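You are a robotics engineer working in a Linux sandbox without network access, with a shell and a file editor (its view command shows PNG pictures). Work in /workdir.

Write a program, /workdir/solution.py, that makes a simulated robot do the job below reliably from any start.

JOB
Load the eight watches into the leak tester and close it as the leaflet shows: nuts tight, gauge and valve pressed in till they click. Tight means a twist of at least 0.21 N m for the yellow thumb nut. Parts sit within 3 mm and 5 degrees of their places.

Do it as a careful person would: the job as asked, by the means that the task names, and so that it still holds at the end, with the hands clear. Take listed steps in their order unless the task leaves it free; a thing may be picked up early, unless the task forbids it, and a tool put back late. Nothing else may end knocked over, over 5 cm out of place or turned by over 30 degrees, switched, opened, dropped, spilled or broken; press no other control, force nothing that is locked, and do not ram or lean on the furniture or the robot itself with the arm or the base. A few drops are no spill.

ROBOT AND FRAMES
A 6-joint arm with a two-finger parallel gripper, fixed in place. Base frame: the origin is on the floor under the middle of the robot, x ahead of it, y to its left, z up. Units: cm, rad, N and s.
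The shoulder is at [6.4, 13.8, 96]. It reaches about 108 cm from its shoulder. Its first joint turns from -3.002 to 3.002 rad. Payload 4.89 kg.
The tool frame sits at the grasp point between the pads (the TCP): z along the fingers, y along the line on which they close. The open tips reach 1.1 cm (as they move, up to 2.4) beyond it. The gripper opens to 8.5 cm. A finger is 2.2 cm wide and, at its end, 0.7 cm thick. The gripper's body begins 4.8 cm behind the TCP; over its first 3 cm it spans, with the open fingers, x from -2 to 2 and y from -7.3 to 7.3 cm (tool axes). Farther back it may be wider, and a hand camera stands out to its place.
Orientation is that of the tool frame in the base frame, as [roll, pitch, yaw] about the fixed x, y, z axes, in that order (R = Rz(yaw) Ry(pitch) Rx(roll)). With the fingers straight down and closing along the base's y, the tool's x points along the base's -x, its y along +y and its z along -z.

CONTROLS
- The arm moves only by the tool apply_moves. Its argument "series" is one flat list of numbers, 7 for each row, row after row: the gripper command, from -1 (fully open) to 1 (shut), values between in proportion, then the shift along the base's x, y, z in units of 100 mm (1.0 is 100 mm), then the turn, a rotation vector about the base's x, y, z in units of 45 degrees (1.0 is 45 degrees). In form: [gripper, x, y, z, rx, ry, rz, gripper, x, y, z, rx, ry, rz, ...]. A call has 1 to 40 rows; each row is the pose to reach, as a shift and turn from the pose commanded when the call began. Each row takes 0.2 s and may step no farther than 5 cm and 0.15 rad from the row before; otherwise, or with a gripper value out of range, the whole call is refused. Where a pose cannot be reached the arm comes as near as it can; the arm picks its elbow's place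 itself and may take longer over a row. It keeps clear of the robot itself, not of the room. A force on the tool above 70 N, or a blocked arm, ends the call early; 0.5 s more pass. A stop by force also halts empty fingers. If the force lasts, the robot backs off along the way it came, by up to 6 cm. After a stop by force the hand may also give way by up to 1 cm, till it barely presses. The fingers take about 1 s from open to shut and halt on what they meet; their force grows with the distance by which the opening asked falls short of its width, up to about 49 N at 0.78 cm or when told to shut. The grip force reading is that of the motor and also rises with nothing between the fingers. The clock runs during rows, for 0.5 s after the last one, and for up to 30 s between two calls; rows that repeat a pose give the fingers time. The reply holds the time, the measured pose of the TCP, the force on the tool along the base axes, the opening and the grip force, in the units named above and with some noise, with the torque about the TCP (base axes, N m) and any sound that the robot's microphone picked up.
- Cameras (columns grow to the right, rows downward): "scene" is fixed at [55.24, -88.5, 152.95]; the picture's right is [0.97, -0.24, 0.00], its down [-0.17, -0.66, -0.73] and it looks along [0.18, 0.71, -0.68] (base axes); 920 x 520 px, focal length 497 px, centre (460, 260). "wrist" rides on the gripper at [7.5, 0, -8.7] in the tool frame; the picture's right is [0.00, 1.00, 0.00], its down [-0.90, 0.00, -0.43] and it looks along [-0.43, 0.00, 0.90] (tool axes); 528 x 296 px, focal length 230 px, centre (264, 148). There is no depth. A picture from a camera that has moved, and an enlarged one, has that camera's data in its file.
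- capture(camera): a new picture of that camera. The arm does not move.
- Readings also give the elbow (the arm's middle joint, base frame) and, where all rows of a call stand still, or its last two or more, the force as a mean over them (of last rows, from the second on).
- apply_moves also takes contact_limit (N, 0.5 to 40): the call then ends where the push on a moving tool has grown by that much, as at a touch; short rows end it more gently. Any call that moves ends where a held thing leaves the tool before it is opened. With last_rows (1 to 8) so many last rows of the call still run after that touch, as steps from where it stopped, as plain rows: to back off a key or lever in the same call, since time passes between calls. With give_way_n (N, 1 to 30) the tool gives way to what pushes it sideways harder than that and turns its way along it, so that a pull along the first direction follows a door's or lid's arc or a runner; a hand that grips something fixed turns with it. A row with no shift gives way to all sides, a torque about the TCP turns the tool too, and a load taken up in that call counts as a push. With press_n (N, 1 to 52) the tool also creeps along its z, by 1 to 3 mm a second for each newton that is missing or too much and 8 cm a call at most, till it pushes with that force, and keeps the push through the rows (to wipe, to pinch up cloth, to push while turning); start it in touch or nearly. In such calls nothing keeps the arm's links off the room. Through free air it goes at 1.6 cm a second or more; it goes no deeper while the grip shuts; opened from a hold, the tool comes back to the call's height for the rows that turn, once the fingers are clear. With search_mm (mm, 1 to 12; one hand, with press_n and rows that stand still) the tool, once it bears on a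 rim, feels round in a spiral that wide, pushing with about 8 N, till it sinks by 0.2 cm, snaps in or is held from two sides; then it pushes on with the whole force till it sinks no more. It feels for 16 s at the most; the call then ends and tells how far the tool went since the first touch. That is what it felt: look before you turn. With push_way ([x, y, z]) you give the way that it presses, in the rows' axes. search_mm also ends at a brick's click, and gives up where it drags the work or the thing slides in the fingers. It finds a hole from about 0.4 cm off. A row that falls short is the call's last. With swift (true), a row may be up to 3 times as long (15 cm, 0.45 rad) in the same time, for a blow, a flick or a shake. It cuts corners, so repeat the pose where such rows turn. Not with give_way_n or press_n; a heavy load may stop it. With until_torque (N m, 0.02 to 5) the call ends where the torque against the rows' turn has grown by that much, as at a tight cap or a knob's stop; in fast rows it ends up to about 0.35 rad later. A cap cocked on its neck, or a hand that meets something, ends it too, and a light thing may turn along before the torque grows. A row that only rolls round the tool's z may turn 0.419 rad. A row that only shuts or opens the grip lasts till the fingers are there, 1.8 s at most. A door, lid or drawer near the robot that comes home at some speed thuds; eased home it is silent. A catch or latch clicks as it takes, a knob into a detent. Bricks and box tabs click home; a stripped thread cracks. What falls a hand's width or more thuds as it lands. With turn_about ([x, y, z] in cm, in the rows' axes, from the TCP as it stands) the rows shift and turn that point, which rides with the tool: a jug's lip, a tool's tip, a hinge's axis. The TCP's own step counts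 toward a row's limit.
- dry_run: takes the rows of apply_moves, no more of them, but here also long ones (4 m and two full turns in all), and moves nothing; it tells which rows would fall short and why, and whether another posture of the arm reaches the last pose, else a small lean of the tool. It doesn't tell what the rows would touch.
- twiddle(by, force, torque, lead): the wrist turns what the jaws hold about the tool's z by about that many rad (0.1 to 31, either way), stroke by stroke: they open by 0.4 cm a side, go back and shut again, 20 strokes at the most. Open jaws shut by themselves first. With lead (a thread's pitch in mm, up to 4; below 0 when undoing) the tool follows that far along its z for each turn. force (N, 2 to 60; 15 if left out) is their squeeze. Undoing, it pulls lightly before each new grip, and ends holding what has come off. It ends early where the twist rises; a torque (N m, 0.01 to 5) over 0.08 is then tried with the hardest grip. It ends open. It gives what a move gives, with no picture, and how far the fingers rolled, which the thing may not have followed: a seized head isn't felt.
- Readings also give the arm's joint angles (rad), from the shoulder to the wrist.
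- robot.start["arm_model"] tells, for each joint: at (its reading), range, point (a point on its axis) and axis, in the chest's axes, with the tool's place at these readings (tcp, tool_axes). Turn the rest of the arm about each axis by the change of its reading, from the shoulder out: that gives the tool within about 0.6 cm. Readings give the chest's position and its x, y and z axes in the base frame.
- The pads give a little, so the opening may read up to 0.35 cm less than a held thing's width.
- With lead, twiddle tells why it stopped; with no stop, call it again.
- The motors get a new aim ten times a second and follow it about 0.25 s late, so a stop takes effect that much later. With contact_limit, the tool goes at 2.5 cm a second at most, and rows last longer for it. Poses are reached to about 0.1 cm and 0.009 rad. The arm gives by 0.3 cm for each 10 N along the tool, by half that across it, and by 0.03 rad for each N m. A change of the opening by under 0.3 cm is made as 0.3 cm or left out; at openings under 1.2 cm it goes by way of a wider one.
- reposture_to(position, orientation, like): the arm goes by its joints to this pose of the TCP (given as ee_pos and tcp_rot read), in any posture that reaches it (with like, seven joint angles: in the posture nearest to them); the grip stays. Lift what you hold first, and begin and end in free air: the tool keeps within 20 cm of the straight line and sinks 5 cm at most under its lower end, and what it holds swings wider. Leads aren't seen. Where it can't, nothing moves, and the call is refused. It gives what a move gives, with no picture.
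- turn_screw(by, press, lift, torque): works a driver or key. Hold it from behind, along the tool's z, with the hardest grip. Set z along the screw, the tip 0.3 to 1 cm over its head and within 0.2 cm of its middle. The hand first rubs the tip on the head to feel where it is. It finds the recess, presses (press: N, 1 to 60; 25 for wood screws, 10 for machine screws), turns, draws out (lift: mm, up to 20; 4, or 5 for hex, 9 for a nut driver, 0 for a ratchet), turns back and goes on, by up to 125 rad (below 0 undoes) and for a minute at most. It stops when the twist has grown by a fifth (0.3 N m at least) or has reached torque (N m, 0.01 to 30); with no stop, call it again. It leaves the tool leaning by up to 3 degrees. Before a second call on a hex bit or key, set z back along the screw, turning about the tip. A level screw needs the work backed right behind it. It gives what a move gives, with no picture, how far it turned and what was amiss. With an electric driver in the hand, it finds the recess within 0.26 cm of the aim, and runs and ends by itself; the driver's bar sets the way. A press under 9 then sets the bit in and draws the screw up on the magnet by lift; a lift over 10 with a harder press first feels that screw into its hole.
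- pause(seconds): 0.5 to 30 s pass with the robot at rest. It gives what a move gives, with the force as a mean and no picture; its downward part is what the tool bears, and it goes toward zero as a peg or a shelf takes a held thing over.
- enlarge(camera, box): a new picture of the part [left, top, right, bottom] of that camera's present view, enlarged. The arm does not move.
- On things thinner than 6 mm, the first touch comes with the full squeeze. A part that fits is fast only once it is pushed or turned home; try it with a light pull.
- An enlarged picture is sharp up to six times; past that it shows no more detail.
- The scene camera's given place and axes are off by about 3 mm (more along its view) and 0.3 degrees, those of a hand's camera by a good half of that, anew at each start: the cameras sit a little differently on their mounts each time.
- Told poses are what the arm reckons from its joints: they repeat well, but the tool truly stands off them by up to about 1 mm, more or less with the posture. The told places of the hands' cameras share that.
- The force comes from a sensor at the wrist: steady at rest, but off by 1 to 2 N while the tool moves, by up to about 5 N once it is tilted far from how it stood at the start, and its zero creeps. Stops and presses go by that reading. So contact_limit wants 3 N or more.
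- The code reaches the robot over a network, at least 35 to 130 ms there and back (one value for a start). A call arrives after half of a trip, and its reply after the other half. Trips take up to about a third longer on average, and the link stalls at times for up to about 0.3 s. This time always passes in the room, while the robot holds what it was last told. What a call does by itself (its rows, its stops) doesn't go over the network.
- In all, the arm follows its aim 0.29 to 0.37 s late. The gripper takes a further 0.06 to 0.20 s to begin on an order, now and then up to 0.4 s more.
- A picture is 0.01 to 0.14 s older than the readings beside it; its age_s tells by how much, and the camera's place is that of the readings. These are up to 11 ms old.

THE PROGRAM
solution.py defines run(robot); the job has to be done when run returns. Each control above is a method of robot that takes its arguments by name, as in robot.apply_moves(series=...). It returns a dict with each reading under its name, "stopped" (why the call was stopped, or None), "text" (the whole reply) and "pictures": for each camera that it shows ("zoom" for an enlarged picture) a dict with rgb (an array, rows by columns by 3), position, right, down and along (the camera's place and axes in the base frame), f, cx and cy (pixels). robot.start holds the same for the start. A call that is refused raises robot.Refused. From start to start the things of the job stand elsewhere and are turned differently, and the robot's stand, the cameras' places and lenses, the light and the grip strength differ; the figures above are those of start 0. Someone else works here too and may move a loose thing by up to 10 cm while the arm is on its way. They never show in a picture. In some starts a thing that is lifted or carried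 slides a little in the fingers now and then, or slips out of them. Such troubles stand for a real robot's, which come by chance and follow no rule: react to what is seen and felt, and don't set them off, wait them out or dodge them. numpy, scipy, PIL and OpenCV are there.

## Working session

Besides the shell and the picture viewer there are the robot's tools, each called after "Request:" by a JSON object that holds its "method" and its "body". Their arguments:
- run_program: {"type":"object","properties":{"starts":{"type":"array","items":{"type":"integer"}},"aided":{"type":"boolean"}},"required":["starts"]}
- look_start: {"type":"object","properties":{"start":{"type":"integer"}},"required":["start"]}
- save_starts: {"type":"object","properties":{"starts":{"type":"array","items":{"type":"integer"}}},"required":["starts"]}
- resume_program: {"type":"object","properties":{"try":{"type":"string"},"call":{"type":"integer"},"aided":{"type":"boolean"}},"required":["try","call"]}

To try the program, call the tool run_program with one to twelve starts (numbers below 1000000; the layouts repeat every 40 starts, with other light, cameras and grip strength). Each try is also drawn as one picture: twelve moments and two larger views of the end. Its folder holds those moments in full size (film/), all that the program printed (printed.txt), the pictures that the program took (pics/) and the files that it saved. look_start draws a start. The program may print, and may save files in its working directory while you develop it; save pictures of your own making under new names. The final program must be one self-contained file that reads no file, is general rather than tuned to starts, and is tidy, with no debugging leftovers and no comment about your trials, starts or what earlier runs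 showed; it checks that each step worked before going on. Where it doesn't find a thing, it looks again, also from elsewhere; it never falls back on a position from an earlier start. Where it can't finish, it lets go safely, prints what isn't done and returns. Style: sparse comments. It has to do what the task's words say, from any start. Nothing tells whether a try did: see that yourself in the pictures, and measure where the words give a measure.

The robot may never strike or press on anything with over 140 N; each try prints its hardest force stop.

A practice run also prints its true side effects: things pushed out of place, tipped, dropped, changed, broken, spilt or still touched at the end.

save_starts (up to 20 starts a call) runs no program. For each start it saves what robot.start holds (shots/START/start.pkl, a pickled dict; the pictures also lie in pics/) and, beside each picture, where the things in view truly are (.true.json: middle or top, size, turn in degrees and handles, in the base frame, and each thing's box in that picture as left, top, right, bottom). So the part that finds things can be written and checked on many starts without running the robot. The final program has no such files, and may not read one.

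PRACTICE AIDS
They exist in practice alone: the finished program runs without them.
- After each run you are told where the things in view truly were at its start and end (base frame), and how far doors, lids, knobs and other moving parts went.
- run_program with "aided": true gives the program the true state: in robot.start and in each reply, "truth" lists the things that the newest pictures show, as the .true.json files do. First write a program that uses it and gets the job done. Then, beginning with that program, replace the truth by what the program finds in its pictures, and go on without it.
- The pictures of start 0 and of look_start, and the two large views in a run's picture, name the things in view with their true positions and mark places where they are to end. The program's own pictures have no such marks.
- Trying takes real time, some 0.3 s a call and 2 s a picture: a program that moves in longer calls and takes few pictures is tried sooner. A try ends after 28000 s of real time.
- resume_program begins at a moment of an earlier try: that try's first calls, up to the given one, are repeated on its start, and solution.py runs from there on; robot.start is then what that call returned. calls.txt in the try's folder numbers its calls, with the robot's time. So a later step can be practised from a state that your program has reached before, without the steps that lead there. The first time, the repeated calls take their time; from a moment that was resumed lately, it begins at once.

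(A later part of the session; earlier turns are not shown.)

```bash
cd /workdir && cat src/3_arm.py src/4_bench.py
```

```text
class Arm:
    """Straight moves of the tool, with the commanded pose kept track of."""

    def __init__(self, robot):
        self.robot, self.state = robot, robot.start
        model = robot.start["arm_model"]
        point, side = np.array(model["point"]), np.array(model["axis"][1])

        def length(a, b):
            return np.linalg.norm(np.cross(point[b] - point[a], side))

        self.hip = point[0] + robot.start["chest position"]
        self.offset = (point[5] - point[0]) @ side
        self.span, self.wrist = length(1, 3) + length(3, 4), length(4, 6) * np.sqrt(0.5)
        self.tool = np.linalg.norm(np.array(model["tcp"]) - point[6]) + self.wrist
        self.roll_limit = model["range"][6][1] - 0.06
        self.aim, self.grip = self.pose, -1.0

    @property
    def pose(self):
        return frame(self.state["ee_pos"], Rotation.from_euler("xyz", self.state["tcp_rot"]).as_matrix())

    @property
    def width(self):
        return self.state["grip_width"]

    def posture(self, p, z):
        """The wrist's centre from the hip, the arm's heading and the way of the link before the wrist."""
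        centre = p - self.tool * z - self.hip
        swing = bearing(centre) - np.arcsin(min(1.0, self.offset / np.linalg.norm(centre[:2])))
        return centre, swing, unit(np.cross(z, heading(swing + PI / 2)))

    def underside(self, T):
        """Points along the underside of the wrist and forearm."""
        centre, swing, link = self.posture(T[:3, 3], T[:3, 2])
        joint, aside = centre - self.wrist * link, -self.offset * heading(swing + PI / 2)
        spine = np.array([centre, joint, joint + aside / 2] + [(joint + aside) * k for k in (1.0, 0.9, 0.8, 0.7)])
        ball = np.vstack([-UP * 5.5, heading(np.arange(6) * PI / 3) * 4.5 - UP * 3.5])
        return (self.hip + spine[:, None] + ball).reshape(-1, 3)

    def solve(self, p, z):
        """Spare reach, and the tool's x axis at zero roll, for a TCP and finger direction."""
        centre, swing, link = self.posture(p, z)
        joint = centre - self.wrist * link
        reach = np.hypot(joint @ heading(swing), joint[2])
        return min(self.span - reach, reach - 18.0), -link

    def roll(self, T):
        zero = self.solve(T[:3, 3], T[:3, 2])[1]
        return np.arctan2(np.cross(zero, T[:3, 0]) @ T[:3, 2], zero @ T[:3, 0])

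    def spare(self, T):
        return self.solve(T[:3, 3], T[:3, 2])[0]

    def reaches(self, T, margin=0.5):
        return self.spare(T) > margin and abs(self.roll(T)) < self.roll_limit

    def within(self, T, margin=0.8):
        """A pose drawn toward the robot until it is within reach."""
        for _ in range(12):
            lack = margin - self.spare(T)
            if lack > 0.01:
                T = shifted(T, -lack * heading(bearing(T[:3, 3] - self.hip)))
        return T

    def between(self, A, B, t):
        p = A[:3, 3] + t * (B[:3, 3] - A[:3, 3])
        turn, roll = rotvec(B[:3, :3] @ A[:3, :3].T), self.roll(B) - self.roll(A)
        if np.linalg.norm(turn) < 0.5 and abs(roll) < 2.0:
            return frame(p, turned(t * turn) @ A[:3, :3])
        z = unit(A[:3, 2] + t * (B[:3, 2] - A[:3, 2]))
        x = turned(z * (self.roll(A) + t * roll)) @ self.solve(p, z)[1]
        return frame(p, np.column_stack([x, np.cross(z, x), z]))

    def steps(self, A, B, pace):
        turn = max(np.linalg.norm(rotvec(B[:3, :3] @ A[:3, :3].T)), abs(self.roll(B) - self.roll(A)))
        n = int(np.ceil(max(np.linalg.norm(B[:3, 3] - A[:3, 3]) / pace, turn / 0.12, 1)))
        while True:
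            poses = [self.between(A, B, (k + 1) / n) for k in range(n)]
            if all(np.linalg.norm(rotvec(b[:3, :3] @ a[:3, :3].T)) < 0.135 for a, b in zip([A] + poses, poses)):
                return poses
            n += 1 + n // 6

    def send(self, poses, **options):
        start, rows = self.aim, []
        for T in poses:
            turn = rotvec(T[:3, :3] @ start[:3, :3].T)
            rows += [self.grip, *(T[:3, 3] - start[:3, 3]) / 10, *turn / (PI / 4)]
        self.state = self.robot.apply_moves(series=[float(v) for v in rows], **options)
        self.aim = poses[-1]
        log("  move", len(poses), options, np.round(self.aim[:3, 3], 2), self.state["ee_pos"], self.state["force"], self.width, self.state["stopped"] and self.state["stopped"][:70], extra(self.state))  #DBG
        return self.state["stopped"]

    def move(self, *goals, pace=4.0, rest=1, **options):
        """Goes through the goals; returns why the arm stopped early, or None."""
        poses = []
        for goal in goals:
            poses += self.steps(poses[-1] if poses else self.aim, goal, pace)
        poses = [self.within(T, 0.1) for T in poses]
        poses += poses[-1:] * rest
        while poses:
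            n, start = 1, self.aim
            while n < min(len(poses), 40) and np.linalg.norm(rotvec(poses[n][:3, :3] @ start[:3, :3].T)) < 2.0:
                n += 1
            stopped = self.send(poses[:n], **options)
            if stopped:
                self.aim = self.nearest([start] + poses[:n])
                return stopped
            poses = poses[n:]
        return None

    def nearest(self, poses):
        """The point of a path that the tool got to."""
        here, best = self.pose, []
        for A, B in zip(poses, poses[1:]):
            way = B[:3, 3] - A[:3, 3]
            t = np.clip((here[:3, 3] - A[:3, 3]) @ way / (way @ way + 1e-9), 0, 1)
            best.append(self.between(A, B, t))
        T = min(best, key=lambda T: np.linalg.norm(T - here))
        return T if np.linalg.norm(T - here) < 0.3 else here

    def resync(self):
        """In free air the tool stands where it is commanded."""
        here = self.pose
        off = np.linalg.norm(here[:3, 3] - self.aim[:3, 3])
        turn = np.linalg.norm(rotvec(here[:3, :3] @ self.aim[:3, :3].T))
        self.aim = self.between(self.aim, here, 1.0 if off > 0.14 or turn > 0.014 else 0.3)

    def open(self, width):
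        self.grip = float(np.clip(1 - (width - 0.05) / 4.23, -1, 1))
        self.send([self.aim] * 3)

    @property
    def empty(self):
        """Whether the fingers have come as far as they were told to."""
        asked = 4.23 * (1 - self.grip) + 0.05
        return self.width < 0.2 or (self.width < asked + 0.06 and self.state["grasp_force"] < 10)
COUNTS = {"ring": 1, "disc": 2, "lid": 1, "block": 1, "barrel": 1, "nut": 3, "spacer": 2, "valve": 1, "gauge": 1,
          "watch": 8}
CELLS = np.dstack(np.meshgrid(np.arange(-30.0, 130), np.arange(-120.0, 120), [BENCH], indexing="ij"))


def mat_cells(view):
    """The cells of the bench's plane in which a picture shows the green mat."""
    ahead = (CELLS - view.eye) @ view.pose[:3, 2] > 5
    return (view.sample(view.mask("mat"), view.project(CELLS)) > 0.6) & ahead


def cells_of(points, fine=1):
    cells = np.round((points[:, :2] - CELLS[0, 0, :2]) * fine).astype(int)
    return tuple(np.clip(cells, 0, np.array(CELLS.shape[:2]) * fine - 1).T)


def widened(image, cells):
    return cv2.dilate(image, cv2.getStructuringElement(cv2.MORPH_ELLIPSE, (2 * cells + 1,) * 2))


def largest(mask):
    count, labels, stats, _ = cv2.connectedComponentsWithStats(mask.astype(np.uint8))
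    return labels == 1 + stats[1:, cv2.CC_STAT_AREA].argmax() if count > 1 else mask


def overlapping(kind, place, fits):
    body = {"lid": 7.4, "block": 2.0, "gauge": 1.0, "watch": 1.9}
    return [fit for fit in fits if np.linalg.norm((fit.middle - place)[:2])
            < 0.75 * sum(body.get(k, SHAPES[k].radius) for k in (kind, fit.kind))]


class Bench:
    """What is known to lie where: the tester with its fitted parts, the loose parts, the leaflet."""

    def __init__(self, base):
        self.base, self.z = base, base[2, 3]
        self.loose, self.fitted, self.fixed = [], [], []
        self.mat = np.zeros(CELLS.shape[:2], bool)
        self.leaflet = np.zeros((0, 3))
        self.leaflet_foot, self.last_seen = None, {}

    def add_mat(self, view):
        self.mat |= cv2.morphologyEx(mat_cells(view).astype(np.uint8), cv2.MORPH_OPEN, np.ones((3, 3))) > 0
        self.outline = cv2.convexHull(CELLS[largest(self.mat)][:, :2].astype(np.float32))

    def inland(self, place):
        """How far a place lies inside the mat's border."""
        return cv2.pointPolygonTest(self.outline, (float(place[0]), float(place[1])), True)

    def find_leaflet(self, view):
        """Takes the lower edge of the large bare patch behind the tester for the leaflet's foot."""
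        local = np.dstack(np.meshgrid(np.arange(12.5, 42, 0.5), np.arange(-32, 32, 0.5), [0.0], indexing="ij"))
        white = view.sample(view.mask("white") * view.uncovered(self.tester), view.project(carry(self.base, local)))
        patch = largest(cv2.morphologyEx((white > 0.5).astype(np.uint8), cv2.MORPH_OPEN, np.ones((2, 2))) > 0)
        hull = cv2.convexHull(local[patch][:, :2].astype(np.float32)) if patch.sum() > 150 else np.zeros((0, 1, 2))
        corners = cv2.approxPolyDP(hull, 1.0, True)[:, 0] if len(hull) else []
        sides = [(a, b) for a, b in zip(corners, np.roll(corners, -1, 0)) if a[1] - b[1] > max(18, 2 * abs(a[0] - b[0]))]
        if sides:
            a, b = (np.append(p, 0.0) for p in max(sides, key=lambda side: side[0][1] - side[1][1]))
            along = unit(b - a)
            self.leaflet_foot = carry(self.base, [a - 2 * along, b + 2 * along])
            slope = self.base[:3, :3] @ np.cross(UP, along) * 0.45 + UP
            foot = np.linspace(*self.leaflet_foot, 45)
            self.leaflet = np.vstack([foot + slope * h for h in np.arange(0.0, 30.0)])
            log("leaflet", a, b)  #DBG

    def behind_leaflet(self, place):
        if self.leaflet_foot is None:
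            return False
        a, b = self.leaflet_foot
        return np.cross(b - a, place - a)[2] > 0 and -0.15 < (place - a) @ (b - a) / ((b - a) @ (b - a)) < 1.15

    @property
    def tester(self):
        return [("base", self.base)] + self.fitted

    @property
    def fallen(self):
        return [fit for fit in self.loose if fit.inspected and self.on_tester(fit.middle, 1.0)]

    @property
    def ceiling(self):
        """A height at which the hand passes over everything."""
        tops = [carry(fit.pose, SHAPES[fit.kind].cloud)[:, 2].max() for fit in self.loose if fit.inspected]
        return max(tops + [self.z + STUD_TOP]) + 2.0

    def things(self, but=None):
        return self.tester + self.fixed + [(fit.kind, fit.pose) for fit in self.loose if fit is not but]

    def all_of(self, kind):
        return sorted((fit for fit in self.loose if fit.kind == kind), key=lambda fit: -fit.rank)

    def sure_of(self, kind):
        return [fit for fit in self.sure if fit.kind == kind]

    def lacking(self, kind):
        return self.wanted(kind) - len(self.sure_of(kind))

    def obstacles(self, near, things, reach=25.0):
        points = np.vstack([carry(T, SHAPES[kind].cloud) for kind, T in things] + [self.leaflet])
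        return points[np.linalg.norm(points[:, :2] - near[:2], axis=1) < reach]

    def heights(self, things, fine):
        points = self.obstacles(self.base[:3, 3], things, 200.0)
        heights = np.full(np.array(self.mat.shape) * fine, self.z, np.float32)
        np.maximum.at(heights, cells_of(points, fine), points[:, 2])
        return heights

    def relief(self):
        """The height to stay above at each half centimetre. Any low part may be anywhere, the barrel near its place."""
        barrels = [("barrel", shifted(fit.pose, 10 * heading(a))) for fit in self.all_of("barrel") for a in np.arange(16) * PI / 8]
        return np.maximum(widened(self.heights(self.things() + barrels, 2), 3), self.z + 3.5)

    def landings(self, kind, eye, place):
        """Where a fallen part seen toward a place may have its middle: on what is known to be there, or caught higher."""
        path = eye + np.outer(np.arange(8.0, 120.0, 0.25), unit(place - eye))
        heights, shape = self.heights(self.tester + self.known, 1), SHAPES[kind]
        tops = cv2.medianBlur(heights, 3), widened(heights, int(shape.radius)) + 4.0 * (kind == "barrel")
        ends = [(path[:, 2] < top[cells_of(path)] + shape.height / 2 + 0.4).argmax() for top in tops]
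        stride = 18 if kind in LARGE else 8
        return path[np.arange(ends[0], ends[1] - stride // 2, -stride)]

    def oddities(self, view, kind):
        """The places at which a picture shows something that is not on the map."""
        things, colour, radius = self.tester + self.fixed + self.known, CUES[kind][0], SHAPES[kind].radius
        odd = view.mask("bare") * (1 - view.mask("blue")) * view.uncovered([(k, T) for k, T in things if k != "lid"])
        if colour in ("red", "orange", "gold", "blue"):
            alike = [(k, T) for k, T in things if k in CUES and CUES[k][0] == colour]
            odd = np.maximum(odd, view.mask(colour) * view.uncovered(alike))
        odd, places = view.plan(odd, self.z + 1.0, 0.15)
        inside = np.zeros(self.mat.shape, np.uint8)
        cv2.fillConvexPoly(inside, (self.outline[:, 0] - CELLS[0, 0, :2])[:, ::-1].astype(np.int32), 1)
        inside = cv2.erode(inside, np.ones((3, 3)))[cells_of(places.reshape(-1, 3))].reshape(odd.shape)
        return [p for p in blobs(odd * inside > 0.5, places, 0.4 * radius, 1.3 * radius + 1.5) if not self.behind_leaflet(p)]

    def free_spots(self, part, hip):
        """Clear places on the mat that are easy to reach, the ones nearest to a part first."""
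        taken = ~self.mat
        taken[cells_of(self.obstacles(hip, self.things(part), 150.0))] = True
        space = cv2.distanceTransform((~taken).astype(np.uint8), cv2.DIST_L2, 5)[::2, ::2] - SHAPES[part.kind].radius
        spots, away = CELLS[::2, ::2] * [1, 1, 0] + UP * self.z, np.linalg.norm(CELLS[::2, ::2, :2] - hip[:2], axis=2)
        cost = np.linalg.norm(spots - part.middle, axis=2) - 6 * np.minimum(space, 5.0)
        good = (space > 2.0) & (away > 50) & (away < 86)
        return spots[good][np.argsort(cost[good])]

    def near(self, fit):
        """The things that may hide part of a loose one."""
        return [(kind, T) for kind, T in self.tester + [(other.kind, other.pose) for other in self.sure if other is not fit]
                if apart(T, fit.pose) < SHAPES[kind].radius + 12]

    @property
    def sure(self):
        return [fit for fit in self.loose if fit.rank > 0.9]

    @property
    def known(self):
        return [(fit.kind, fit.pose) for fit in self.sure]

    def shown(self, view, fit, load):
        """The share of a part that a picture has in view."""
        probes = fit.middle + 0.9 * min(SHAPES[fit.kind].radius, 7.4) * heading(np.arange(12) * PI / 6)
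        return view.sees(probes, self.near(fit) + load).mean()

    def on_tester(self, place, margin=0.0):
        return abs(carry(inverse(self.base), place)[:2]).max() < 11.0 + margin

    def possible(self, place):
        return self.inland(place) > 0.5 and not self.behind_leaflet(place) and not self.on_tester(place)

    def update(self, view, load=()):
        """Checks the known parts that a picture shows and adds the ones that are new."""
        load = list(load)
        for fit in list(self.loose):
            if self.shown(view, fit, load) > 0.8:
                again = settle([view], fit.kind, fit.pose, self.near(fit) + load)
                if again.support < 0.3 if fit.inspected else again.merit < 0.35 and (again.support < 0.45 or again.colour < 0.3):
                    self.forget(fit)
                elif view.scale(fit.middle) > 0.9 * fit.scale and not fit.inspected:
                    fit.pose, fit.scale = again.pose, view.scale(fit.middle)
        for kinds in (LARGE, SMALL):
            sure, found = self.sure, []
            unknown = view.uncovered(self.tester + self.known + load + (self.fixed if kinds is SMALL else []))
            for kind in (kind for kind in kinds if self.wanted(kind, load)):
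                for place, cue in seeds(view, kind, self.z, unknown):
                    if self.possible(place) and not overlapping(kind, place, sure):
                        fit = match(view, kind, place, self.z, 1.5 if kind == "gauge" else 0.9, self.tester + load)
                        fit.rank, fit.scale = fit.merit + 0.3 * cue, view.scale(place)
                        if self.possible(fit.middle) and self.shown(view, fit, load) > 0.6:
                            found.append(fit)
            for fit in sorted(found, key=lambda fit: -fit.rank):
                rivals = overlapping(fit.kind, fit.middle, self.loose)
                if fit.rank > max([0.8 if kinds is LARGE else 0.62] + [rival.rank + 0.02 for rival in rivals]):
                    self.loose = [other for other in self.loose if other not in rivals] + [fit]
        self.loose = [fit for kind in COUNTS for k, fit in enumerate(self.all_of(kind))
                      if k < self.wanted(kind, load) or fit.rank > 0.9]

    def forget(self, fit):
        log("forget", fit)  #DBG
        self.loose.remove(fit)
        self.last_seen[fit.kind] = fit.middle

    def examine(self, fit, views, afresh=False):
        """Measures a part in close pictures; False if they do not bear it out."""
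        near = self.near(fit)
        best = refit(views, fit.kind, fit.pose, near, fit.inspected)
        if (afresh or best.merit < 0.7) and not fit.inspected:
            other = match(views[0], fit.kind, fit.middle, self.z, others=near)
            best = other if other.merit > best.merit + 0.05 else best
        log("close", best, "was", show(fit.pose))  #DBG
        keep("close", views, fit.kind, best.pose)  #DBG
        if best.support < 0.45 if fit.inspected else best.merit < 0.7:
            self.forget(fit)
            return False
        fit.pose, fit.rank, fit.scale = best.pose, max(fit.rank, best.merit + 0.3), views[0].scale(fit.middle)
        return True

    def enter(self, fit):
        """Maps a part that was measured from several sides."""
        fit.rank, fit.inspected = 1.4, True
        if fit.kind in ("spacer", "barrel") and fit.pose[:3, 2] @ (UP - unit(fit.middle) * [0.2, 0.2, 0]) < 0:
            fit.pose = overturned(fit.kind, fit.pose)
        if tilt_of(fit.pose) * SHAPES[fit.kind].radius < 0.15 and abs(fit.pose[2, 3] - self.z) < 0.2:
            fit.pose = frame([*fit.pose[:2, 3], self.z], yaw=yaw_of(fit.pose))
        doubtful = overlapping(fit.kind, fit.middle, [other for other in self.loose if other not in self.sure])
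        self.loose = [other for other in self.loose if other not in doubtful] + [fit]

    def neighbours(self, fit):
        """The loose parts that may be in the way of the hand, nearest first."""
        gaps = [(apart(other.pose, fit.pose) - SHAPES[other.kind].radius, other) for other in self.loose
                if other is not fit and other.kind != "block"]
        return [other for gap, other in sorted(gaps, key=lambda pair: pair[0]) if gap < 8.0]

    def wanted(self, kind, load=()):
        """How many parts of a kind must lie about."""
        return COUNTS[kind] - sum(other == kind for other, _ in self.fitted + list(load))
```

```bash
cd /workdir && cat src/5_plan.py src/6_hand.py
```

```text
# Width between the pads, height of the fingertips over the foot, distance from the axis, number of headings.
HOLDS = {"ring": (0.94, 0.08, 7.28, 24), "barrel": (0.61, 5.3, 7.145, 24), "disc": (2.4, 0.85, 0, 4),
         "watch": (3.9, 0.2, 0, 2), "spacer": (2.4, 0.25, 0, 12), "lid": (3.0, 1.5, 0, 12),
         "nut": (2.9, 0.55, 0, 14), "gauge": (4.4, 2.0, 0, 12), "valve": (2.0, 2.2, 0, 12)}
LEANS = (0.0, 0.15, 0.3, 0.45, 0.6, 0.75, 0.9)
# The height at which a round part is widest.
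WAISTS = {"nut": 1.2, "spacer": 0.6, "valve": 3.1, "gauge": 2.8}
# The tilts at which a part may be set down, best first. From the small ones it tips upright.
RESTS = {"watch": (0.0, 0.5, 1.1, PI / 2, PI), "nut": (0.0, 0.35, PI / 2, PI), "spacer": (0.0, 0.7, PI / 2),
         "valve": (LYING["valve"][0][0], PI), "gauge": (LYING["gauge"][0][0], 0.0, PI / 2, PI)}


class Grip:
    """A way to hold a part: the tool's pose in the part's frame, the part's width, and a cost."""

    def __init__(self, tool, width, cost):
        self.tool, self.width, self.cost = tool, width, cost

    def before(self, part, distance):
        """A tool pose on the way in to a part; a barrel on its side is entered through its open end."""
        pick = part.pose @ self.tool
        endwise = part.kind == "barrel" and tilt_of(part.pose) > 0.7
        return pick @ frame(-UP * 1.4 * distance) if endwise else above(pick, distance)

    def like(self, other):
        _, across, along = (self.tool[:3, :3] * other.tool[:3, :3]).sum(0)
        return abs(across) > 0.93 and along > 0.96 and np.linalg.norm((self.tool - other.tool)[:3, 3]) < 0.6


def pinch(spot, yaw, lean, width):
    """The tool with the lowest corner of its pads at the height of a spot and the pads over it."""
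    R = pointing(yaw, lean)
    tip = spot + heading(yaw) * 1.1 * np.cos(lean) * np.clip(lean / 0.8, -1, 1) + UP * 1.1 * abs(np.sin(lean))
    return frame(tip - R[:, 2] * tip_reach(width), R)


def upright_across(axis):
    return unit(UP - axis * axis[2])


def above(pick, height):
    """A pose on the way down to a pick, along which the fingers pass the part."""
    return shifted(pick, upright_across(pick[:3, 1]) * height)


def lying_grips(kind, pose, final):
    """Grips on a valve or gauge that lies on its side."""
    found, stem = [], bearing(-pose[:3, 2])
    spots = ((3.1, 2.0), (1.45, 1.6), (3.9, 2.0), (-0.2, 0.9)) if kind == "valve" else ((2.8, 4.4), (3.2, 4.4))
    for rank, (along, width) in enumerate(spots[:1] if final else spots):
        middle = carry(pose, UP * along)
        for lean in np.arange(-0.6, 0.9, 0.1):
            rest = abs(tilt_of(pose) - lean)
            depth = 0.5 + 0.11 * along if kind == "valve" else 0.9 + 0.6 * abs(np.sin(lean)) - 0.3 * rank
            for side in (1, -1) if rest < 0.87 or not final else ():
                tool = pinch(middle - UP * depth, stem + (side < 0) * PI, side * lean, width)
                cost = 0.5 * abs(lean) + (1.2 * rest if final else 0.3 * rank) + 0.1 * (side * lean > 0)
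                found.append(Grip(inverse(pose) @ tool, width, cost))
    if kind == "valve" and not final:
        for yaw, aside, lean in product((stem + PI / 2, stem - PI / 2), (0.0, 0.8, -0.8), (0.0, 0.4, -0.4)):
            tool = pinch(carry(pose, UP * 1.9) + heading(yaw) * aside - UP * 0.7, yaw, lean, 3.8)
            found.append(Grip(inverse(pose) @ tool, 3.8, 1.2 + 0.3 * abs(aside) + abs(lean)))
    return found


def standing_grips(kind, final):
    width, low, radius, count = HOLDS[kind]
    if not final and kind in ("watch", "disc"):
        count *= 2
    if not final and kind in ("watch", "spacer", "nut"):
        low = 0.15
    leans = LEANS if not final else LEANS[:5] if kind in ("lid", "gauge", "valve") else LEANS[:1]
    lifts = (0.0, {"ring": 0.15, "watch": 0.27}[kind]) if kind in ("ring", "watch") else (0.0,)
    found = []
    for lean, k, offset, lift in product({side * lean for lean in leans for side in (1, -1)}, range(count), {radius, -radius}, lifts):
        yaw, across = k * 2 * PI / count, 3.3 if kind == "watch" and count == 4 and k % 2 else width
        tool = pinch(heading(yaw + PI / 2) * offset + UP * (low + lift), yaw, lean, across)
        found.append(Grip(tool, across, 2 * abs(lean) + 0.1 * (lean < 0) + 0.2 * (across != width) + 1.5 * (lift > 0)))
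    return found


def tumbled_grips(kind, pose):
    """Pinches on a small part that lies in any way, also shallow and off its middle."""
    shape, R, found = SHAPES[kind], pose[:3, :3], []
    pinches = [(R[:, 2], shape.height / 2, shape.height, 1.0)]
    if kind == "watch":
        pinches += [(R[:, 1], 0.55, 3.9, 0.0), (R[:, 0], 0.55, 3.3, 0.5)]
    else:
        level = unit(np.cross(UP + [1e-6, 0, 0], R[:, 2]))
        pinches += [(turned(R[:, 2] * a) @ level, WAISTS[kind], HOLDS[kind][0], 0.0) for a in np.arange(9) * PI / 9]
    for axis, height, width, cost in (p for p in pinches if abs(p[0][2]) < 0.7):
        middle, up = carry(pose, UP * height), upright_across(axis)
        local = inverse(pose) @ frame(middle, np.column_stack([np.cross(axis, up), axis, up]))
        deepest = min(((middle - carry(pose, shape.cloud)) @ up).max() - 0.15, 0.9)
        asides = (0.0, 0.5, -0.5, 1.0, -1.0) if kind == "watch" else (0.0, 0.4, -0.4)
        for yaw, lean, depth, aside in product((0.0, PI), np.arange(-1.0, 0.9, 0.2), np.arange(deepest, -0.2, -0.28), asides):
            more = 0.5 * abs(lean) + 2 * abs(axis[2]) + 3 * (deepest - depth) + 1.2 * abs(aside)
            found.append(Grip(local @ pinch([aside, 0, -depth], yaw, lean, width), width, 0.8 + cost + more))
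    return found


def grips(kind, pose, final):
    """The ways to take a part, cheapest first; by the final ones it can be fitted."""
    tilt, found = tilt_of(pose), []
    if kind in LYING and 0.4 < tilt < 1.75:
        found += lying_grips(kind, pose, final)
    elif tilt < 0.75 or kind in LARGE:
        found += standing_grips(kind, final)
    if kind in SMALL and not final:
        found += tumbled_grips(kind, pose)
    return sorted(found, key=lambda grip: grip.cost)


def rest_turn(kind, grip, tilt):
    """How a held part is turned to be set down with a tilt, and how awkward that is for the hand."""
    a = np.arange(4) * PI / 2 if kind == "watch" else bearing(grip.tool[:3, 1]) + np.arange(24) * PI / 12
    up = (heading(a) * np.sin(tilt) + UP * np.cos(tilt)) @ grip.tool[:3, :3]
    lean = np.arctan2(-up[:, 0], -up[:, 2])
    under = ((SHAPES[kind].hull - grip.tool[:3, 3]) @ grip.tool[:3, :3] @ up.T).min(0) - (hand_corners(grip.width)[[0, 4]] @ up.T).min((0, 1))
    cost = np.where((lean > -1.1) & (lean < 0.92) & (abs(up[:, 1]) < 0.4) & (under < 0.25), 0.3 * abs(lean) + 3 * abs(up[:, 1]), np.inf)
    return turned(heading(a[cost.argmin()] - PI / 2) * tilt), cost.min()


def laid(kind, R, spot):
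    """A part's pose when it rests with its middle over a spot."""
    shape = SHAPES[kind]
    return frame(spot - R[:, 2] * [1, 1, 0] * shape.height / 2 - UP * (shape.cloud @ R[2]).min(), R)


def distance_to_hand(T, width, points):
    local, boxes = (points - T[:3, 3]) @ T[:3, :3], hand_boxes(width)
    local = local[(abs(local[:, 1]) < 9.0) & (abs(local[:, 0]) < np.where(local[:, 2] < -6.7, 11.0, 3.5)) & (local[:, 2] < 4.0), None]
    outside = np.maximum(np.maximum(boxes[:, 0] - local, local - boxes[:, 1]), 0)
    return np.sqrt((outside ** 2).sum(2).min(initial=2.25))


@lru_cache(maxsize=None)
def hand_corners(width):
    return np.array([box_corners(box) for box in hand_boxes(width)])


def room(T, width, gap, points, floor):
    """The clearance of the hand coming down to a pose with a gap on either side of a part."""
    lowest = np.minimum(*(carry(T, hand_corners(w))[..., 2].min(1) for w in (width, width + 2 * gap)))
    tips, rest = lowest[[0, 1, 4, 5]].min(), np.delete(lowest, [0, 1, 4, 5]).min()
    if tips < floor + 0.02:
        return 0.0
    points = points[points[:, 2] > min(tips, rest - 1.0) - 0.02]
    clear = rest - floor - 0.5
    for height, opening in ((0, width + 2 * gap), (0, width), (1.2, width + 2 * gap), (2.5, width + 2 * gap), (6, width + 2 * gap)):
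        if clear > 0:
            clear = min(clear, distance_to_hand(above(T, height), opening, points))
    return clear


class Plan:
    """How a part is taken (with a gap at each finger) and where it is put."""

    def __init__(self, part, grip, gap, goal, cost, final):
        self.part, self.grip, self.gap, self.goal, self.cost, self.final = part, grip, gap, goal, cost, final


class Planner:
    """Chooses grips that the arm reaches and that keep the hand clear of all else."""

    def __init__(self, arm, bench):
        self.arm, self.bench = arm, bench

    def arm_clear(self, T):
        under = self.arm.underside(T)
        return under[:, 2].min() > self.bench.z + 14 or (under[:, 2] > self.bench.relief()[cells_of(under, 2)] + 1.0).all()

    def pick_cost(self, pose, grip, points, barred=()):
        """The cost of a pick and the gap to leave at each finger."""
        T = pose @ grip.tool
        reached = tilt_of(T) > 2.0 and self.arm.reaches(T, 1.0) and self.arm.reaches(above(T, 4.0), 0.6)
        if reached and not any(map(grip.like, barred)):
            for gap in (0.8, 0.45, 0.25):
                clear = room(T, grip.width, gap, points, self.bench.z)
                if clear > min(0.3, 0.6 * gap) and self.arm_clear(T):
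                    return 0.3 / clear + (0.8 - gap) + self.roll_cost(T), gap
        return np.inf, 0.0

    def roll_cost(self, T):
        roll = abs(self.arm.roll(T))
        return 0.04 * roll + max(0.0, roll - 2.7)

    def best_goal(self, kind, grip, goals, others=()):
        """The cheapest of a part's allowed poses for a grip, with its cost."""
        best = np.inf, None
        for goal in goals:
            T = (shifted(goal, UP * (BOSS_TOP - PLATE_TOP)) if kind == "ring" else goal) @ grip.tool
            cost = self.roll_cost(T) + 0.2 * max(0.0, 3.0 - self.arm.spare(T))
            if cost + 0.2 < best[0] and self.arm.reaches(T, -3.0 if kind == "nut" else 1.0):
                points = self.bench.obstacles(goal[:3, 3], others)
                points = points[np.linalg.norm(points[:, :2] - goal[:2, 3], axis=1) > 0.8]
                clear = room(shifted(T, UP * 0.3 * (kind == "watch")), grip.width, 0.3, points, self.bench.z)
                if clear > 0.25 and cost + 0.3 / clear < best[0] and self.arm_clear(T):
                    best = cost + 0.3 / clear, goal
        return best

    def direct(self, part, goals, pose=None):
        """The best plan that takes a part straight to one of its goals."""
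        pose, barred, best = (part.pose, part.barred, None) if pose is None else (pose, (), None)
        points = self.bench.obstacles(pose[:3, 3], self.bench.things(part))
        for grip in grips(part.kind, pose, True):
            if best and grip.cost + 0.4 >= best.cost:
                break
            cost, gap = self.pick_cost(pose, grip, points, barred)
            if cost + grip.cost + 0.2 < (best.cost if best else np.inf):
                more, goal = self.best_goal(part.kind, grip, goals, self.bench.things(part))
                if cost + grip.cost + more < (best.cost if best else np.inf):
                    best = Plan(part, grip, gap, goal, cost + grip.cost + more, True)
        return best

    def free_poses(self, part, grip, tilt):
        """Resting poses on clear spots of the mat at which a grip can be let go, nearest first."""
        R, cost = rest_turn(part.kind, grip, tilt)
        facing = bearing((part.pose @ grip.tool)[:3, 1]) - bearing(R @ grip.tool[:3, 1])
        for spot in self.bench.free_spots(part, self.arm.hip)[:40] if np.isfinite(cost) else []:
            for turn in np.array([0, 1, -1, 2, -2, 3, -3, 4, -4, 5, -5, 6]) * PI / 6:
                pose = laid(part.kind, turned(UP * (facing + turn)) @ R, spot)
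                if self.clear_for(Fit(part.kind, pose), grip, part):
                    yield pose

    def clear_for(self, part, grip, but=None):
        """Whether a part and the arm that sets it down have room."""
        T = part.pose @ grip.tool
        if not (self.arm.reaches(T, 3.0) and self.arm_clear(T)):
            return False
        points = self.bench.obstacles(part.middle, self.bench.things(but), 35.0)
        gaps = np.linalg.norm((points - part.middle)[:, :2], axis=1)
        return (gaps > SHAPES[part.kind].radius + 1.0).all() and room(T, grip.width, 0.8, points, self.bench.z - 0.3) > 0.8

    def leaned(self, goal, grip):
        """A goal at the edge of the arm's reach, tipped just enough for the hand to get there."""
        axis = heading(bearing(goal[:3, 3] - self.arm.hip) - PI / 2)
        for lean in np.arange(0.0, 0.15, 0.005):
            T = about(goal[:3, 3], axis * lean) @ goal
            if self.arm.spare(shifted(T, UP * 1.5) @ grip.tool) > 0.4:
                break
        return T

    def picks(self, part, pose, tilt):
        """Cost, gap and grip of the picks from a pose after which a part can be set down with a tilt."""
        points = self.bench.obstacles(pose[:3, 3], self.bench.things(part), 35.0)
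        choices = [(grip.cost + rest_turn(part.kind, grip, tilt)[1], grip) for grip in grips(part.kind, pose, False)]
        for cost, grip in sorted((c for c in choices if np.isfinite(c[0])), key=lambda c: c[0]):
            more, gap = self.pick_cost(pose, grip, points, part.barred if pose is part.pose else ())
            if np.isfinite(more):
                yield cost + more, gap, grip

    def indirect(self, part, goals):
        """A plan that lays a part down where it can be taken afresh, and nearer to upright if it has tumbled."""
        rests = RESTS.get(part.kind, (0.0,))
        for rank, tilt in enumerate(rests):
            if rank and tilt > tilt_of(part.pose) + 0.8:
                break
            for cost, gap, grip in sorted(islice(self.picks(part, part.pose, tilt), 30), key=lambda c: c[0])[:5]:
                for pose in islice(self.free_poses(part, grip, tilt), 12 if rank else 30):
                    if not goals or self.direct(part, goals, pose) or any(any(self.picks(part, pose, t)) for t in rests[:rank]):
                        return Plan(part, grip, gap, pose, cost, False)
        return None
class Load:
    """A held part: its pose in the tool frame and how it looked when it was taken."""

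    def __init__(self, kind, pose, width, bias, support):
        self.kind, self.pose, self.width, self.bias, self.support = kind, pose, width, bias, support

    @property
    def grip(self):
        return Grip(inverse(self.pose), self.width, 0.0)


class Hand:
    """The gripper with its camera: looks, travels, takes, presses and lets go."""

    def __init__(self, robot):
        self.robot, self.arm = robot, Arm(robot)
        self.optics = View(robot.start["pictures"]["wrist"])
        self.lens = inverse(self.arm.pose) @ self.optics.given
        self.mount, self.gain, self.level = np.eye(4), 1.0, 70.0
        self.bench, self.held = None, None

    def look(self, point=None, span=0.0):
        """A picture, enlarged so that it shows a span on all sides of a point."""
        if point is None:
            picture = self.robot.capture(camera="wrist")["pictures"]["wrist"]
        else:
            q, size = carry(inverse(self.arm.pose @ self.lens @ self.mount), point), self.optics.size
            half = np.clip(span * self.optics.f / q[2] / size[1], 1 / 12, 0.49) * size
            middle = np.clip(q[:2] / q[2] * self.optics.f + self.optics.centre, half, size - half)
            box = [float(v) for v in (*(middle - half), *(middle + half))]
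            picture = self.robot.enlarge(camera="wrist", box=box)["pictures"]["zoom"]
        return View(picture, self.mount, self.gain, self.arm.pose, self.arm.width, self.level)

    def views_of(self, kind, T, held=False):
        """Close pictures of a part. A held part rides with the camera, so they are tied to the tool."""
        shape = SHAPES[kind]
        views = [self.look(shape.middle(T), shape.radius + 1.3)]
        for spot in carry(T, STUDS + UP * 1.4) if kind == "lid" else carry(T, [UP * 1.7]) if kind == "disc" else []:
            if views[0].sees(spot[None], [(kind, T)])[0]:
                views.append(self.look(spot, 2.2))
        for view in views if held else []:
            view.given = self.arm.pose @ self.lens
            view.remount(self.mount)
        return views

    def facing(self, point, distance, yaw, lean=0.0):
        """A tool pose from which the camera has a point in clear view."""
        for more in np.arange(0.0, 0.7, 0.1):
            R = turned(heading(bearing(point - self.arm.hip) - PI / 2) * more) @ pointing(yaw, lean)
            T = frame(point - R @ (self.lens[:3, 3] + distance * unit([-0.24, 0, 0.97])), R)
            if self.arm.spare(T) > 1.0:
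                break
        return self.arm.within(T, 1.0)

    def face(self, point, distance, yaw, lean=0.0):
        for farther in (0, 8, 16, 24):
            T = self.raised(self.facing(point, distance + farther, yaw, lean))
            if self.leaflet_gap([T]) > 5.0:
                break
        self.travel(self.arm.within(T))

    def views_around(self, point, span, start):
        """Pictures of a place from three sides from which little hides it."""
        choices, views, sights = [], [], []
        probes = point + np.vstack([UP * 0.8, heading(np.arange(6) * PI / 3) * span / 4 + UP * 0.3])
        for yaw, lean in product(start + np.arange(8) * PI / 4, (0.35, 0.0)):
            T = self.raised(self.facing(point, max(30.0, 2.4 * span), yaw, lean))
            if self.arm.reaches(T) and self.leaflet_gap([T]) > 5.0:
                eye, hidden = carry(T, self.lens[:3, 3]), np.zeros(len(probes), bool)
                for kind, S in self.bench.tester:
                    hidden |= SHAPES[kind].hides(carry(inverse(S), probes), carry(inverse(S), eye), 0.0)
                choices.append((T, unit(eye - point), 0.3 * lean - 1.2 * hidden.mean()))
        for _ in range(min(3, len(choices))):
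            T, sight, _ = max(choices, key=lambda c: c[2] + min([0.8] + [np.linalg.norm(c[1] - s) for s in sights]))
            sights.append(sight)
            self.travel(T)
            views.append(self.look(point, span))
        return views

    @property
    def load(self):
        """The held part where it is now."""
        return [(self.held.kind, self.arm.pose @ self.held.pose)] if self.held else []

    def body(self):
        """Points of the hand and its load, in the tool frame."""
        points = [hand_corners(1.0)[0]]
        for box in hand_boxes(self.arm.width):
            axes = [np.linspace(low, high, int((high - low) / 1.6) + 2) for low, high in box.T]
            points.append(np.stack(np.meshgrid(*axes), -1).reshape(-1, 3))
        if self.held:
            points.append(carry(self.held.pose, SHAPES[self.held.kind].cloud))
        return np.vstack(points)

    def raised(self, T):
        lack = self.bench.ceiling - np.vstack([carry(T, self.body()), self.arm.underside(T)])[:, 2].min()
        return shifted(T, UP * max(lack, 0.0))

    def over_all(self, way):
        """A way with one rise and one fall that keeps a load clear of all that is known."""
        relief, body = self.bench.relief(), self.body()
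        need = np.array([T[2, 3] + np.clip((relief[cells_of(P, 2)] + 1.5 - P[:, 2]).max(), 0, self.raised(T)[2, 3] - T[2, 3])
                         for T in way for P in [np.vstack([carry(T, body), self.arm.underside(T)])]])
        need = np.max([need, np.append(need[1:], 0), np.append(0, need[:-1])], axis=0)
        need = np.minimum(np.maximum.accumulate(need), np.maximum.accumulate(need[::-1])[::-1])
        return [shifted(T, UP * (z - T[2, 3])) for T, z in zip(way, need)]

    def leaflet_gap(self, poses):
        if not len(self.bench.leaflet):
            return np.inf
        body = self.body()
        return cKDTree(self.bench.leaflet).query(np.vstack([carry(T, body) for T in poses]))[0].min()

    def go(self, *goals, **options):
        stopped = self.arm.move(*goals, **options)
        if self.held and (self.arm.empty or "left the tool" in (stopped or "")):
            raise Slipped
        return stopped

    def travel(self, goal):
        """Goes up, across above everything on the bench, and down to a goal."""
        arm = self.arm
        for pull in (0.0, 6.0, 12.0, 20.0):
            ends = [shifted(T, -pull * heading(bearing(T[:3, 3] - arm.hip))) for T in (arm.aim, goal)]
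            way = [arm.aim] + arm.steps(arm.aim, ends[0], 2.0) + arm.steps(*ends, 2.0 if self.held else 3.8) + arm.steps(ends[1], goal, 2.0)
            way = [arm.within(T, 0.5) for T in (self.over_all(way) if self.held else map(self.raised, way))]
            if self.leaflet_gap(way) > min(3.0, self.leaflet_gap([way[0], way[-1]]) - 0.1):
                break
        first, last = (shifted(T, UP * min(4.0, high[2, 3] - T[2, 3])) for T, high in ((arm.aim, way[0]), (goal, way[-1])))
        path = [arm.aim, first, *way, last, goal]
        path = [b for a, b in zip(path, path[1:]) if np.linalg.norm(a - b) > 0.01]
        if path and self.go(*path, rest=2, pace=2.5 if self.held else 4.0):
            raise Setback("the arm was stopped on its way")
        arm.resync()

    def withdraw(self):
        self.travel(self.arm.within(self.raised(self.arm.aim), 0.5))

    def close_on(self, part, grip, final):
        """Shuts the fingers and measures how the part sits between them; False if it is not there."""
        self.arm.open(grip.width - 0.3 if part.kind in ("watch", "spacer", "nut") else 0.0)
        log("closed", self.arm.width, self.arm.state["grasp_force"])  #DBG
        if self.arm.empty or not grip.width - 0.5 < self.arm.width < grip.width + 0.3:
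            return False
        tool, near = self.arm.pose, self.bench.near(part)
        views = self.views_of(part.kind, part.pose, True)
        fit = refit(views, part.kind, part.pose, near, part.inspected)
        if part.inspected and tilt_of(part.pose) < 1.0:
            fit = max(fit, *(refine(views, part.kind, fit.pose, LOOSE, near, r) for r in (0.15, 0.4)), key=lambda fit: fit.support)
        free = refine(views, part.kind, fit.pose, LOOSE, others=near, reach=0.08)
        log("gripped", fit, "free", show(inverse(fit.pose) @ free.pose), "in tool", show(inverse(tool) @ fit.pose @ grip.tool))  #DBG
        keep("grip", views, part.kind, fit.pose)  #DBG
        self.held = Load(part.kind, inverse(tool) @ fit.pose, self.arm.width, inverse(free.pose) @ fit.pose, fit.support)
        if part.kind == "watch" and final and crown_side(views[0], fit.pose) < 0:
            self.held.pose, self.held.bias = self.held.pose @ HALF_TURN, HALF_TURN @ self.held.bias @ HALF_TURN
        self.bench.loose.remove(part)
        return True

    def has_slid(self):
        """Measures the load again and tells whether it has moved in the fingers."""
        held, tool = self.held, self.arm.pose
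        was, axes = tool @ held.pose, tool[:3, :3]
        views = self.views_of(held.kind, was, True)
        fits = [refine(views, held.kind, was, LOOSE, reach=reach) for reach in (0.08, 0.3)]
        if max(fit.support for fit in fits) < 0.9 * held.support:
            pads = carry(tool, UP * (tip_reach(held.width) - 0.5))
            swings = [about(pads, axes[:, 1] * angle) @ was for angle in 0.5 * np.sinh(np.arange(-15, 16) * 0.12)]
            if held.kind in ("disc", "lid", "nut"):
                swings += [was @ frame(yaw=angle) for angle in np.arange(-12, 13) * 0.03]
            for T in scan(views[:1], held.kind, swings, grid(1.2, 17, axes[:, 0], axes[:, 2]), 0.15, keep=4):
                fits.append(refine(views, held.kind, T, LOOSE, reach=0.2))
        best, same = max(fits, key=lambda fit: fit.support), judge(views, held.kind, was)
        now = best.pose @ held.bias
        slid = best.support > same.support + 0.04 and displacement(held.kind, was, now) > 0.1
        log("in hand", best, "same %.2f of %.2f" % (same.support, held.support), "change", show(inverse(was) @ now), "SLID" if slid else "")  #DBG
        keep("hand", views, held.kind, was)  #DBG
        if slid:
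            held.pose = inverse(tool) @ now
        return slid

    def holding_at(self, goal, height=0.0):
        """The tool pose that has the load at a height over its goal."""
        return shifted(goal, UP * height) @ inverse(self.held.pose)

    def height_over(self, goal):
        return self.load[0][1][2, 3] - goal[2, 3]

    def lower(self, goal, start, force=6.0):
        """Brings the load down onto its goal till it touches; returns the height that is left."""
        if not self.go(self.holding_at(goal, start), pace=0.5, contact_limit=force):
            self.arm.resync()
            self.go(self.holding_at(goal, -0.6), pace=0.4, contact_limit=force, rest=0)
        log("lowered", show(inverse(goal) @ self.load[0][1]), self.arm.state["force"])  #DBG
        return self.height_over(goal)

    def press(self, force, rows=8, **options):
        """Pushes the load straight down, then eases off; returns what the robot told of it."""
        told = ""
        for push, rest, more in ((force, rows, options), (2.0, 5, {})):
            self.go(self.arm.aim, rest=rest, press_n=push, push_way=[0.0, 0.0, -1.0], **more)
            self.arm.aim = self.arm.pose
            told += self.arm.state["text"]
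        return told

    def let_go(self, gap=0.3):
        width, self.held = self.held.width, None
        self.arm.open(width + 0.2 + 2 * gap)
```

```bash
cd /workdir && cat src/7_scout.py; cat src/9_debug.py
```

```text
class Scout:
    """Makes the map of the bench, and finds the parts that are not where it has them."""

    def __init__(self, hand):
        self.hand, self.arm, self.bench = hand, hand.arm, None
        self.reference, self.upset = None, False

    def find_tester(self):
        hand, scene = self.hand, View(self.hand.robot.start["pictures"]["scene"])
        mat = largest(mat_cells(scene))
        centre = np.median(CELLS[mat], axis=0) if mat.sum() > 500 else np.array([80.0, 0.0, BENCH])
        ahead = bearing(centre - self.arm.hip)
        for inward, aside in ((12, 0), (4, 25), (4, -25), (22, 0), (12, 50), (12, -50)):
            point = centre - inward * heading(ahead) + aside * heading(ahead + PI / 2)
            self.arm.move(hand.facing(point, 52, bearing(point - self.arm.hip), 0.1))
            view = hand.look()
            fits = [match(view, "base", place, BENCH, 2.0) for place, _ in seeds(view, "base", BENCH, view.uncovered([]))]
            best = max((fit for fit in fits if fit.seen > 200), key=lambda fit: fit.support, default=None)
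            log("base", best)  #DBG
            if best and best.support > 0.6:
                plate = carry(best.pose, heading(np.arange(24) * PI / 12) * 8 + UP * PLATE_TOP)
                grey = np.median(view.sample(view.rgb, view.project(plate)), axis=0)
                hand.gain = grey.mean() / grey
                self.bench = hand.bench = Bench(best.pose)
                self.bench.add_mat(scene)
                return
        raise Trouble("the tester was not found")

    def survey(self):
        """Finds the leaflet, gauges the hand's camera on the tester, and maps the loose parts."""
        hand, bench, yaw = self.hand, self.bench, yaw_of(self.bench.base)
        for ahead in (14, 24):
            if bench.leaflet_foot is None:
                hand.face(carry(bench.base, (ahead, 0, 0)), 56, yaw, 0.15)
                view = hand.look()
                bench.add_mat(view)
                bench.find_leaflet(view)
        views = []
        for turn, lean in ((-1.5, 0.0), (-0.8, 0.5), (0.0, 0.0), (0.8, 0.5), (1.5, 0.0), (2.4, -0.45)):
            hand.face(carry(bench.base, UP * 2), 27, yaw + turn, lean)
            views.append(hand.look())
        hand.mount, bench.base = calibrate(views, bench.base)
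        bench.z = bench.base[2, 3]
        keep("calib", views, "base", bench.base)  #DBG
        spots = carry(bench.base, [(-13, 36, 0), (8, 36, 0), (8, -3, 0), (-13, -3, 0), (-13, -43, 0), (8, -43, 0)])
        hand.level = np.median([self.look_at(spot, 48, yaw).level for spot in spots])
        log("map", show(bench.base), hand.level, *["\n   %s r%.2f" % (fit, fit.rank) for fit in sorted(bench.loose, key=lambda f: f.kind)])  #DBG
        self.record()

    def look_at(self, point, distance, yaw):
        self.hand.face(point, distance, yaw, 0.05)
        view = self.hand.look(point, 0.32 * distance)
        self.bench.add_mat(view)
        self.bench.update(view)
        keep("scout", [view], "base", self.bench.base)  #DBG
        return view

    def top_view(self):
        middle = carry(self.bench.base, UP * 4)
        self.hand.face(middle, 38, yaw_of(self.bench.base) - 1.5, -0.2)
        return self.hand.look(middle, 14.5)

    def record(self):
        """Keeps a picture of the tester as it should be."""
        self.reference = self.top_view()

    def check_tester(self, kind, turn):
        """Maps a part that has fallen onto the tester."""
        bench, view = self.bench, self.top_view()
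        steps = np.arange(-15.0, 15.0, 0.12)
        places = np.dstack(np.meshgrid(steps, steps, [3.0], indexing="ij")) + bench.base[:3, 3]
        free = np.minimum(*(v.sample(v.uncovered(bench.known), v.project(places)) for v in (view, self.reference)))
        spots = blobs(changed(view, self.reference, places) & (free > 0.5), places, 0.8, 30.0)
        spots = [spot for spot in spots if bench.on_tester(spot, 2.0)]
        log("changes", np.round(spots, 1).tolist())  #DBG
        keep("top", [view, self.reference], kind, bench.base)  #DBG
        self.upset |= bool(spots)
        if spots and kind in LARGE and kind in bench.last_seen:
            self.inspect_from_above(kind, bench.last_seen[kind], turn)
        for spot in spots[:3]:
            if bench.lacking(kind) > 0:
                self.inspect(kind, bench.landings(kind, view.eye, spot), turn)

    def measure(self, kind, middles, turn=0.0, hints=()):
        """How a part lies that has its middle near one of some points, or None."""
        bench, shape = self.bench, SHAPES[kind]
        point = middles[0] + UP * min(2.0, (middles[-1][2] - middles[0][2]) / 2)
        views = self.hand.views_around(point, shape.radius + 3.2, yaw_of(bench.base) + turn)
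        if len(views) < 2:
            return None
        others = [(other, T) for other, T in bench.tester + bench.known if apart(T, frame(point)) < SHAPES[other].radius + 12]
        twins = [shape.middle(T) for other, T in others if other == kind]
        fits = [polish(views, kind, T, others, 0.3) for T in hints]
        for middle in middles:
            if not any(fit.merit > 0.8 for fit in fits):
                fits += [fit for fit in locate(views, kind, middle, others) if carry(fit.pose, shape.hull)[:, 2].min() > bench.z - 0.6
                         and all(np.linalg.norm(fit.middle - twin) > 0.8 for twin in twins)]
        best = max(fits, key=lambda fit: fit.evidence, default=Fit(kind, np.eye(4)))
        log("INSPECT", np.round(middles[0], 1), len(middles), best, truth_near(self.hand.robot, kind, point))  #DBG
        keep("inspect", views, kind, best.pose, middles, others)  #DBG
        return best if best.support > (0.55 if kind == "watch" else 0.45) and best.colour > 0.55 and best.seen > 40 else None

    def inspect(self, kind, middles, turn=0.0, hints=()):
        fit = self.measure(kind, middles, turn, hints)
        if fit:
            self.bench.enter(fit)

    def inspect_from_above(self, kind, place, turn):
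        self.inspect(kind, self.bench.landings(kind, place + UP * 40, place), turn)

    def search(self, kind):
        """Looks on the tester, where a part was last seen, and all over the mat, till all of its kind are known."""
        bench = self.bench
        last = bench.last_seen.get(kind, bench.base[:3, 3]) * [1, 1, 0] + UP * bench.z
        log("SEARCH", kind, bench.lacking(kind))  #DBG
        for turn, start in ((0.0, 0.0), (1.5, 9.0), (-1.5, 4.0)):
            spots = carry(bench.base, [(x + start, y + 2 * start, 0) for x in range(-36, 37, 18) for y in range(-96, 97, 24)])
            spots = [p for p in spots if bench.inland(p) > -2 and not bench.behind_leaflet(p) and np.linalg.norm((p - self.arm.hip)[:2]) < 112]
            tried = []
            self.check_tester(kind, turn)
            for spot in [last] + sorted(spots, key=lambda p: np.linalg.norm(p - last)):
                if bench.lacking(kind) <= 0:
                    return
                view = self.look_at(spot, 36, yaw_of(bench.base) + turn)
                for place in sorted(bench.oddities(view, kind), key=lambda p: np.linalg.norm(p - last)):
                    if bench.lacking(kind) > 0 and all(np.linalg.norm(place - p) > 2.5 for p in tried):
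                        tried.append(place)
                        self.inspect(kind, bench.landings(kind, view.eye, place), turn)
                if spot is last and kind in LARGE and bench.lacking(kind) > 0:
                    self.inspect_from_above(kind, last, turn)

    def finds_more(self, kind):
        lacking = self.bench.lacking(kind)
        if lacking > 0:
            self.search(kind)
        return self.bench.lacking(kind) < lacking

    def check_seat(self, place):
        """Looks whether a part that went missing blocks a seat."""
        for kind in self.bench.last_seen:
            if kind in SMALL and self.bench.lacking(kind) > 0:
                self.inspect_from_above(kind, place, 0.8)
import pickle, time
LOG = []
FAST = False


def log(*a):
    if not LOG:
        LOG.append(open("log.txt", "w"))
    print(*a, file=LOG[0], flush=True)


def extra(state):
    known = ("time", "ee_pos", "tcp_rot", "force", "mean force", "moment", "grip_width", "grasp_force", "joint", "elbow", "chest", "stopped")
    return " | ".join(l[:200] for l in state["text"].split("\n") if not l.startswith(known))


def show(T):
    return "[%.2f %.2f %.2f y%.1f t%.1f]" % (*T[:3, 3], np.degrees(yaw_of(T)), np.degrees(tilt_of(T)))


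KEPT = [0]


def keep(tag, views, *data):
    KEPT[0] += 1
    slim = [dict(rgb=np.clip(v.rgb, 0, 255).astype(np.uint8), f=v.f, cx=v.centre[0], cy=v.centre[1], position=v.eye, right=v.pose[:3, 0], down=v.pose[:3, 1], along=v.pose[:3, 2], tool=v.tool, width=2 * v.hand[0, 0, 1], level=v.level) for v in views]
    pickle.dump((slim, *data), open("k%03d_%s_%s.pkl" % (KEPT[0], tag, data[0]), "wb"))


def unkeep(path):
    slim, *data = pickle.load(open(path, "rb"))
    return [[View(p, tool=p["tool"], width=p["width"], level=p.get("level", 70.0)) for p in slim], *data]


def truth_near(robot, kind, point):
    word = {"ring": "sealing ring", "lid": "pressure lid"}.get(kind, kind)
    near = [t for t in getattr(robot, "seen", []) if word in t["name"] and "centre" in t]
    near.sort(key=lambda t: np.linalg.norm(np.array(t["centre"]) - point))
    return "TRUTH " + str([(t["centre"], t.get("yaw"), t.get("tilt")) for t in near[:1]])


class Counted:
    def __init__(self, robot):
        self.inner, self.start, self.calls = robot, robot.start, 0
        self.Refused, self.seen, self.now = robot.Refused, [], robot.start
        if RESUME:
            self.start = pickle.load(open(RESUME, "rb"))["start"]

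    def __getattr__(self, name):
        def call(**k):
            self.calls += 1
            r = getattr(self.inner, name)(**k)
            if r.get("truth"):
                self.seen = r["truth"]
            return r
        return call


def checkpoint(job, name):
    hand, bench = job.hand, job.bench
    state = dict(calls=job.robot.calls, done=job.done, lens=hand.lens, mount=hand.mount, gain=hand.gain, level=hand.level, aim=job.arm.aim, grip=job.arm.grip, start=START[0],
                 bench={k: v for k, v in vars(bench).items() if k != "loose"}, loose=[vars(f) for f in bench.loose])
    pickle.dump(state, open("c%03d.pkl" % job.robot.calls, "wb"))
    log("\n=====", name, "call", job.robot.calls, "time", job.arm.state["time"], "cpu %.0f" % time.process_time())


START = [None]


def resumed(robot):
    if not RESUME:
        START[0] = {k: v for k, v in robot.start.items()}
        return None
    state = pickle.load(open(RESUME, "rb"))
    now, robot.start, robot.calls = getattr(robot, "now", {}), state["start"], state["calls"]
    START[0] = state["start"]
    job = Job(robot)
    job.done, hand = state["done"], job.hand
    hand.lens, hand.mount, hand.gain, job.arm.aim, job.arm.grip = (state[k] for k in ("lens", "mount", "gain", "aim", "grip"))
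    if "ee_pos" in now:
        job.arm.state = now
    hand.level = state.get("level", 70.0)
    job.scout.bench = hand.bench = job.bench = Bench(state["bench"]["base"])
    vars(job.bench).update(state["bench"])
    for d in state["loose"]:
        job.bench.loose.append(Fit(d["kind"], d["pose"]))
        vars(job.bench.loose[-1]).update(d)
    job.planner = Planner(job.arm, job.bench)
    kinds = [k for k, _ in job.bench.fitted]
    if "lid" not in kinds and "watch" in kinds[-6:] and kinds[-1] != "disc":
        disc = [T for kind, T in job.bench.fitted if kind == "disc"][-1]
        job.pockets = Seat("watch", [disc @ frame(heading(a) * POCKET + UP * DISC_PLATE, yaw=a) for a in np.arange(4) * PI / 2], 0.5)
    if "ee_pos" in now:
        job.scout.record()
    return job
```

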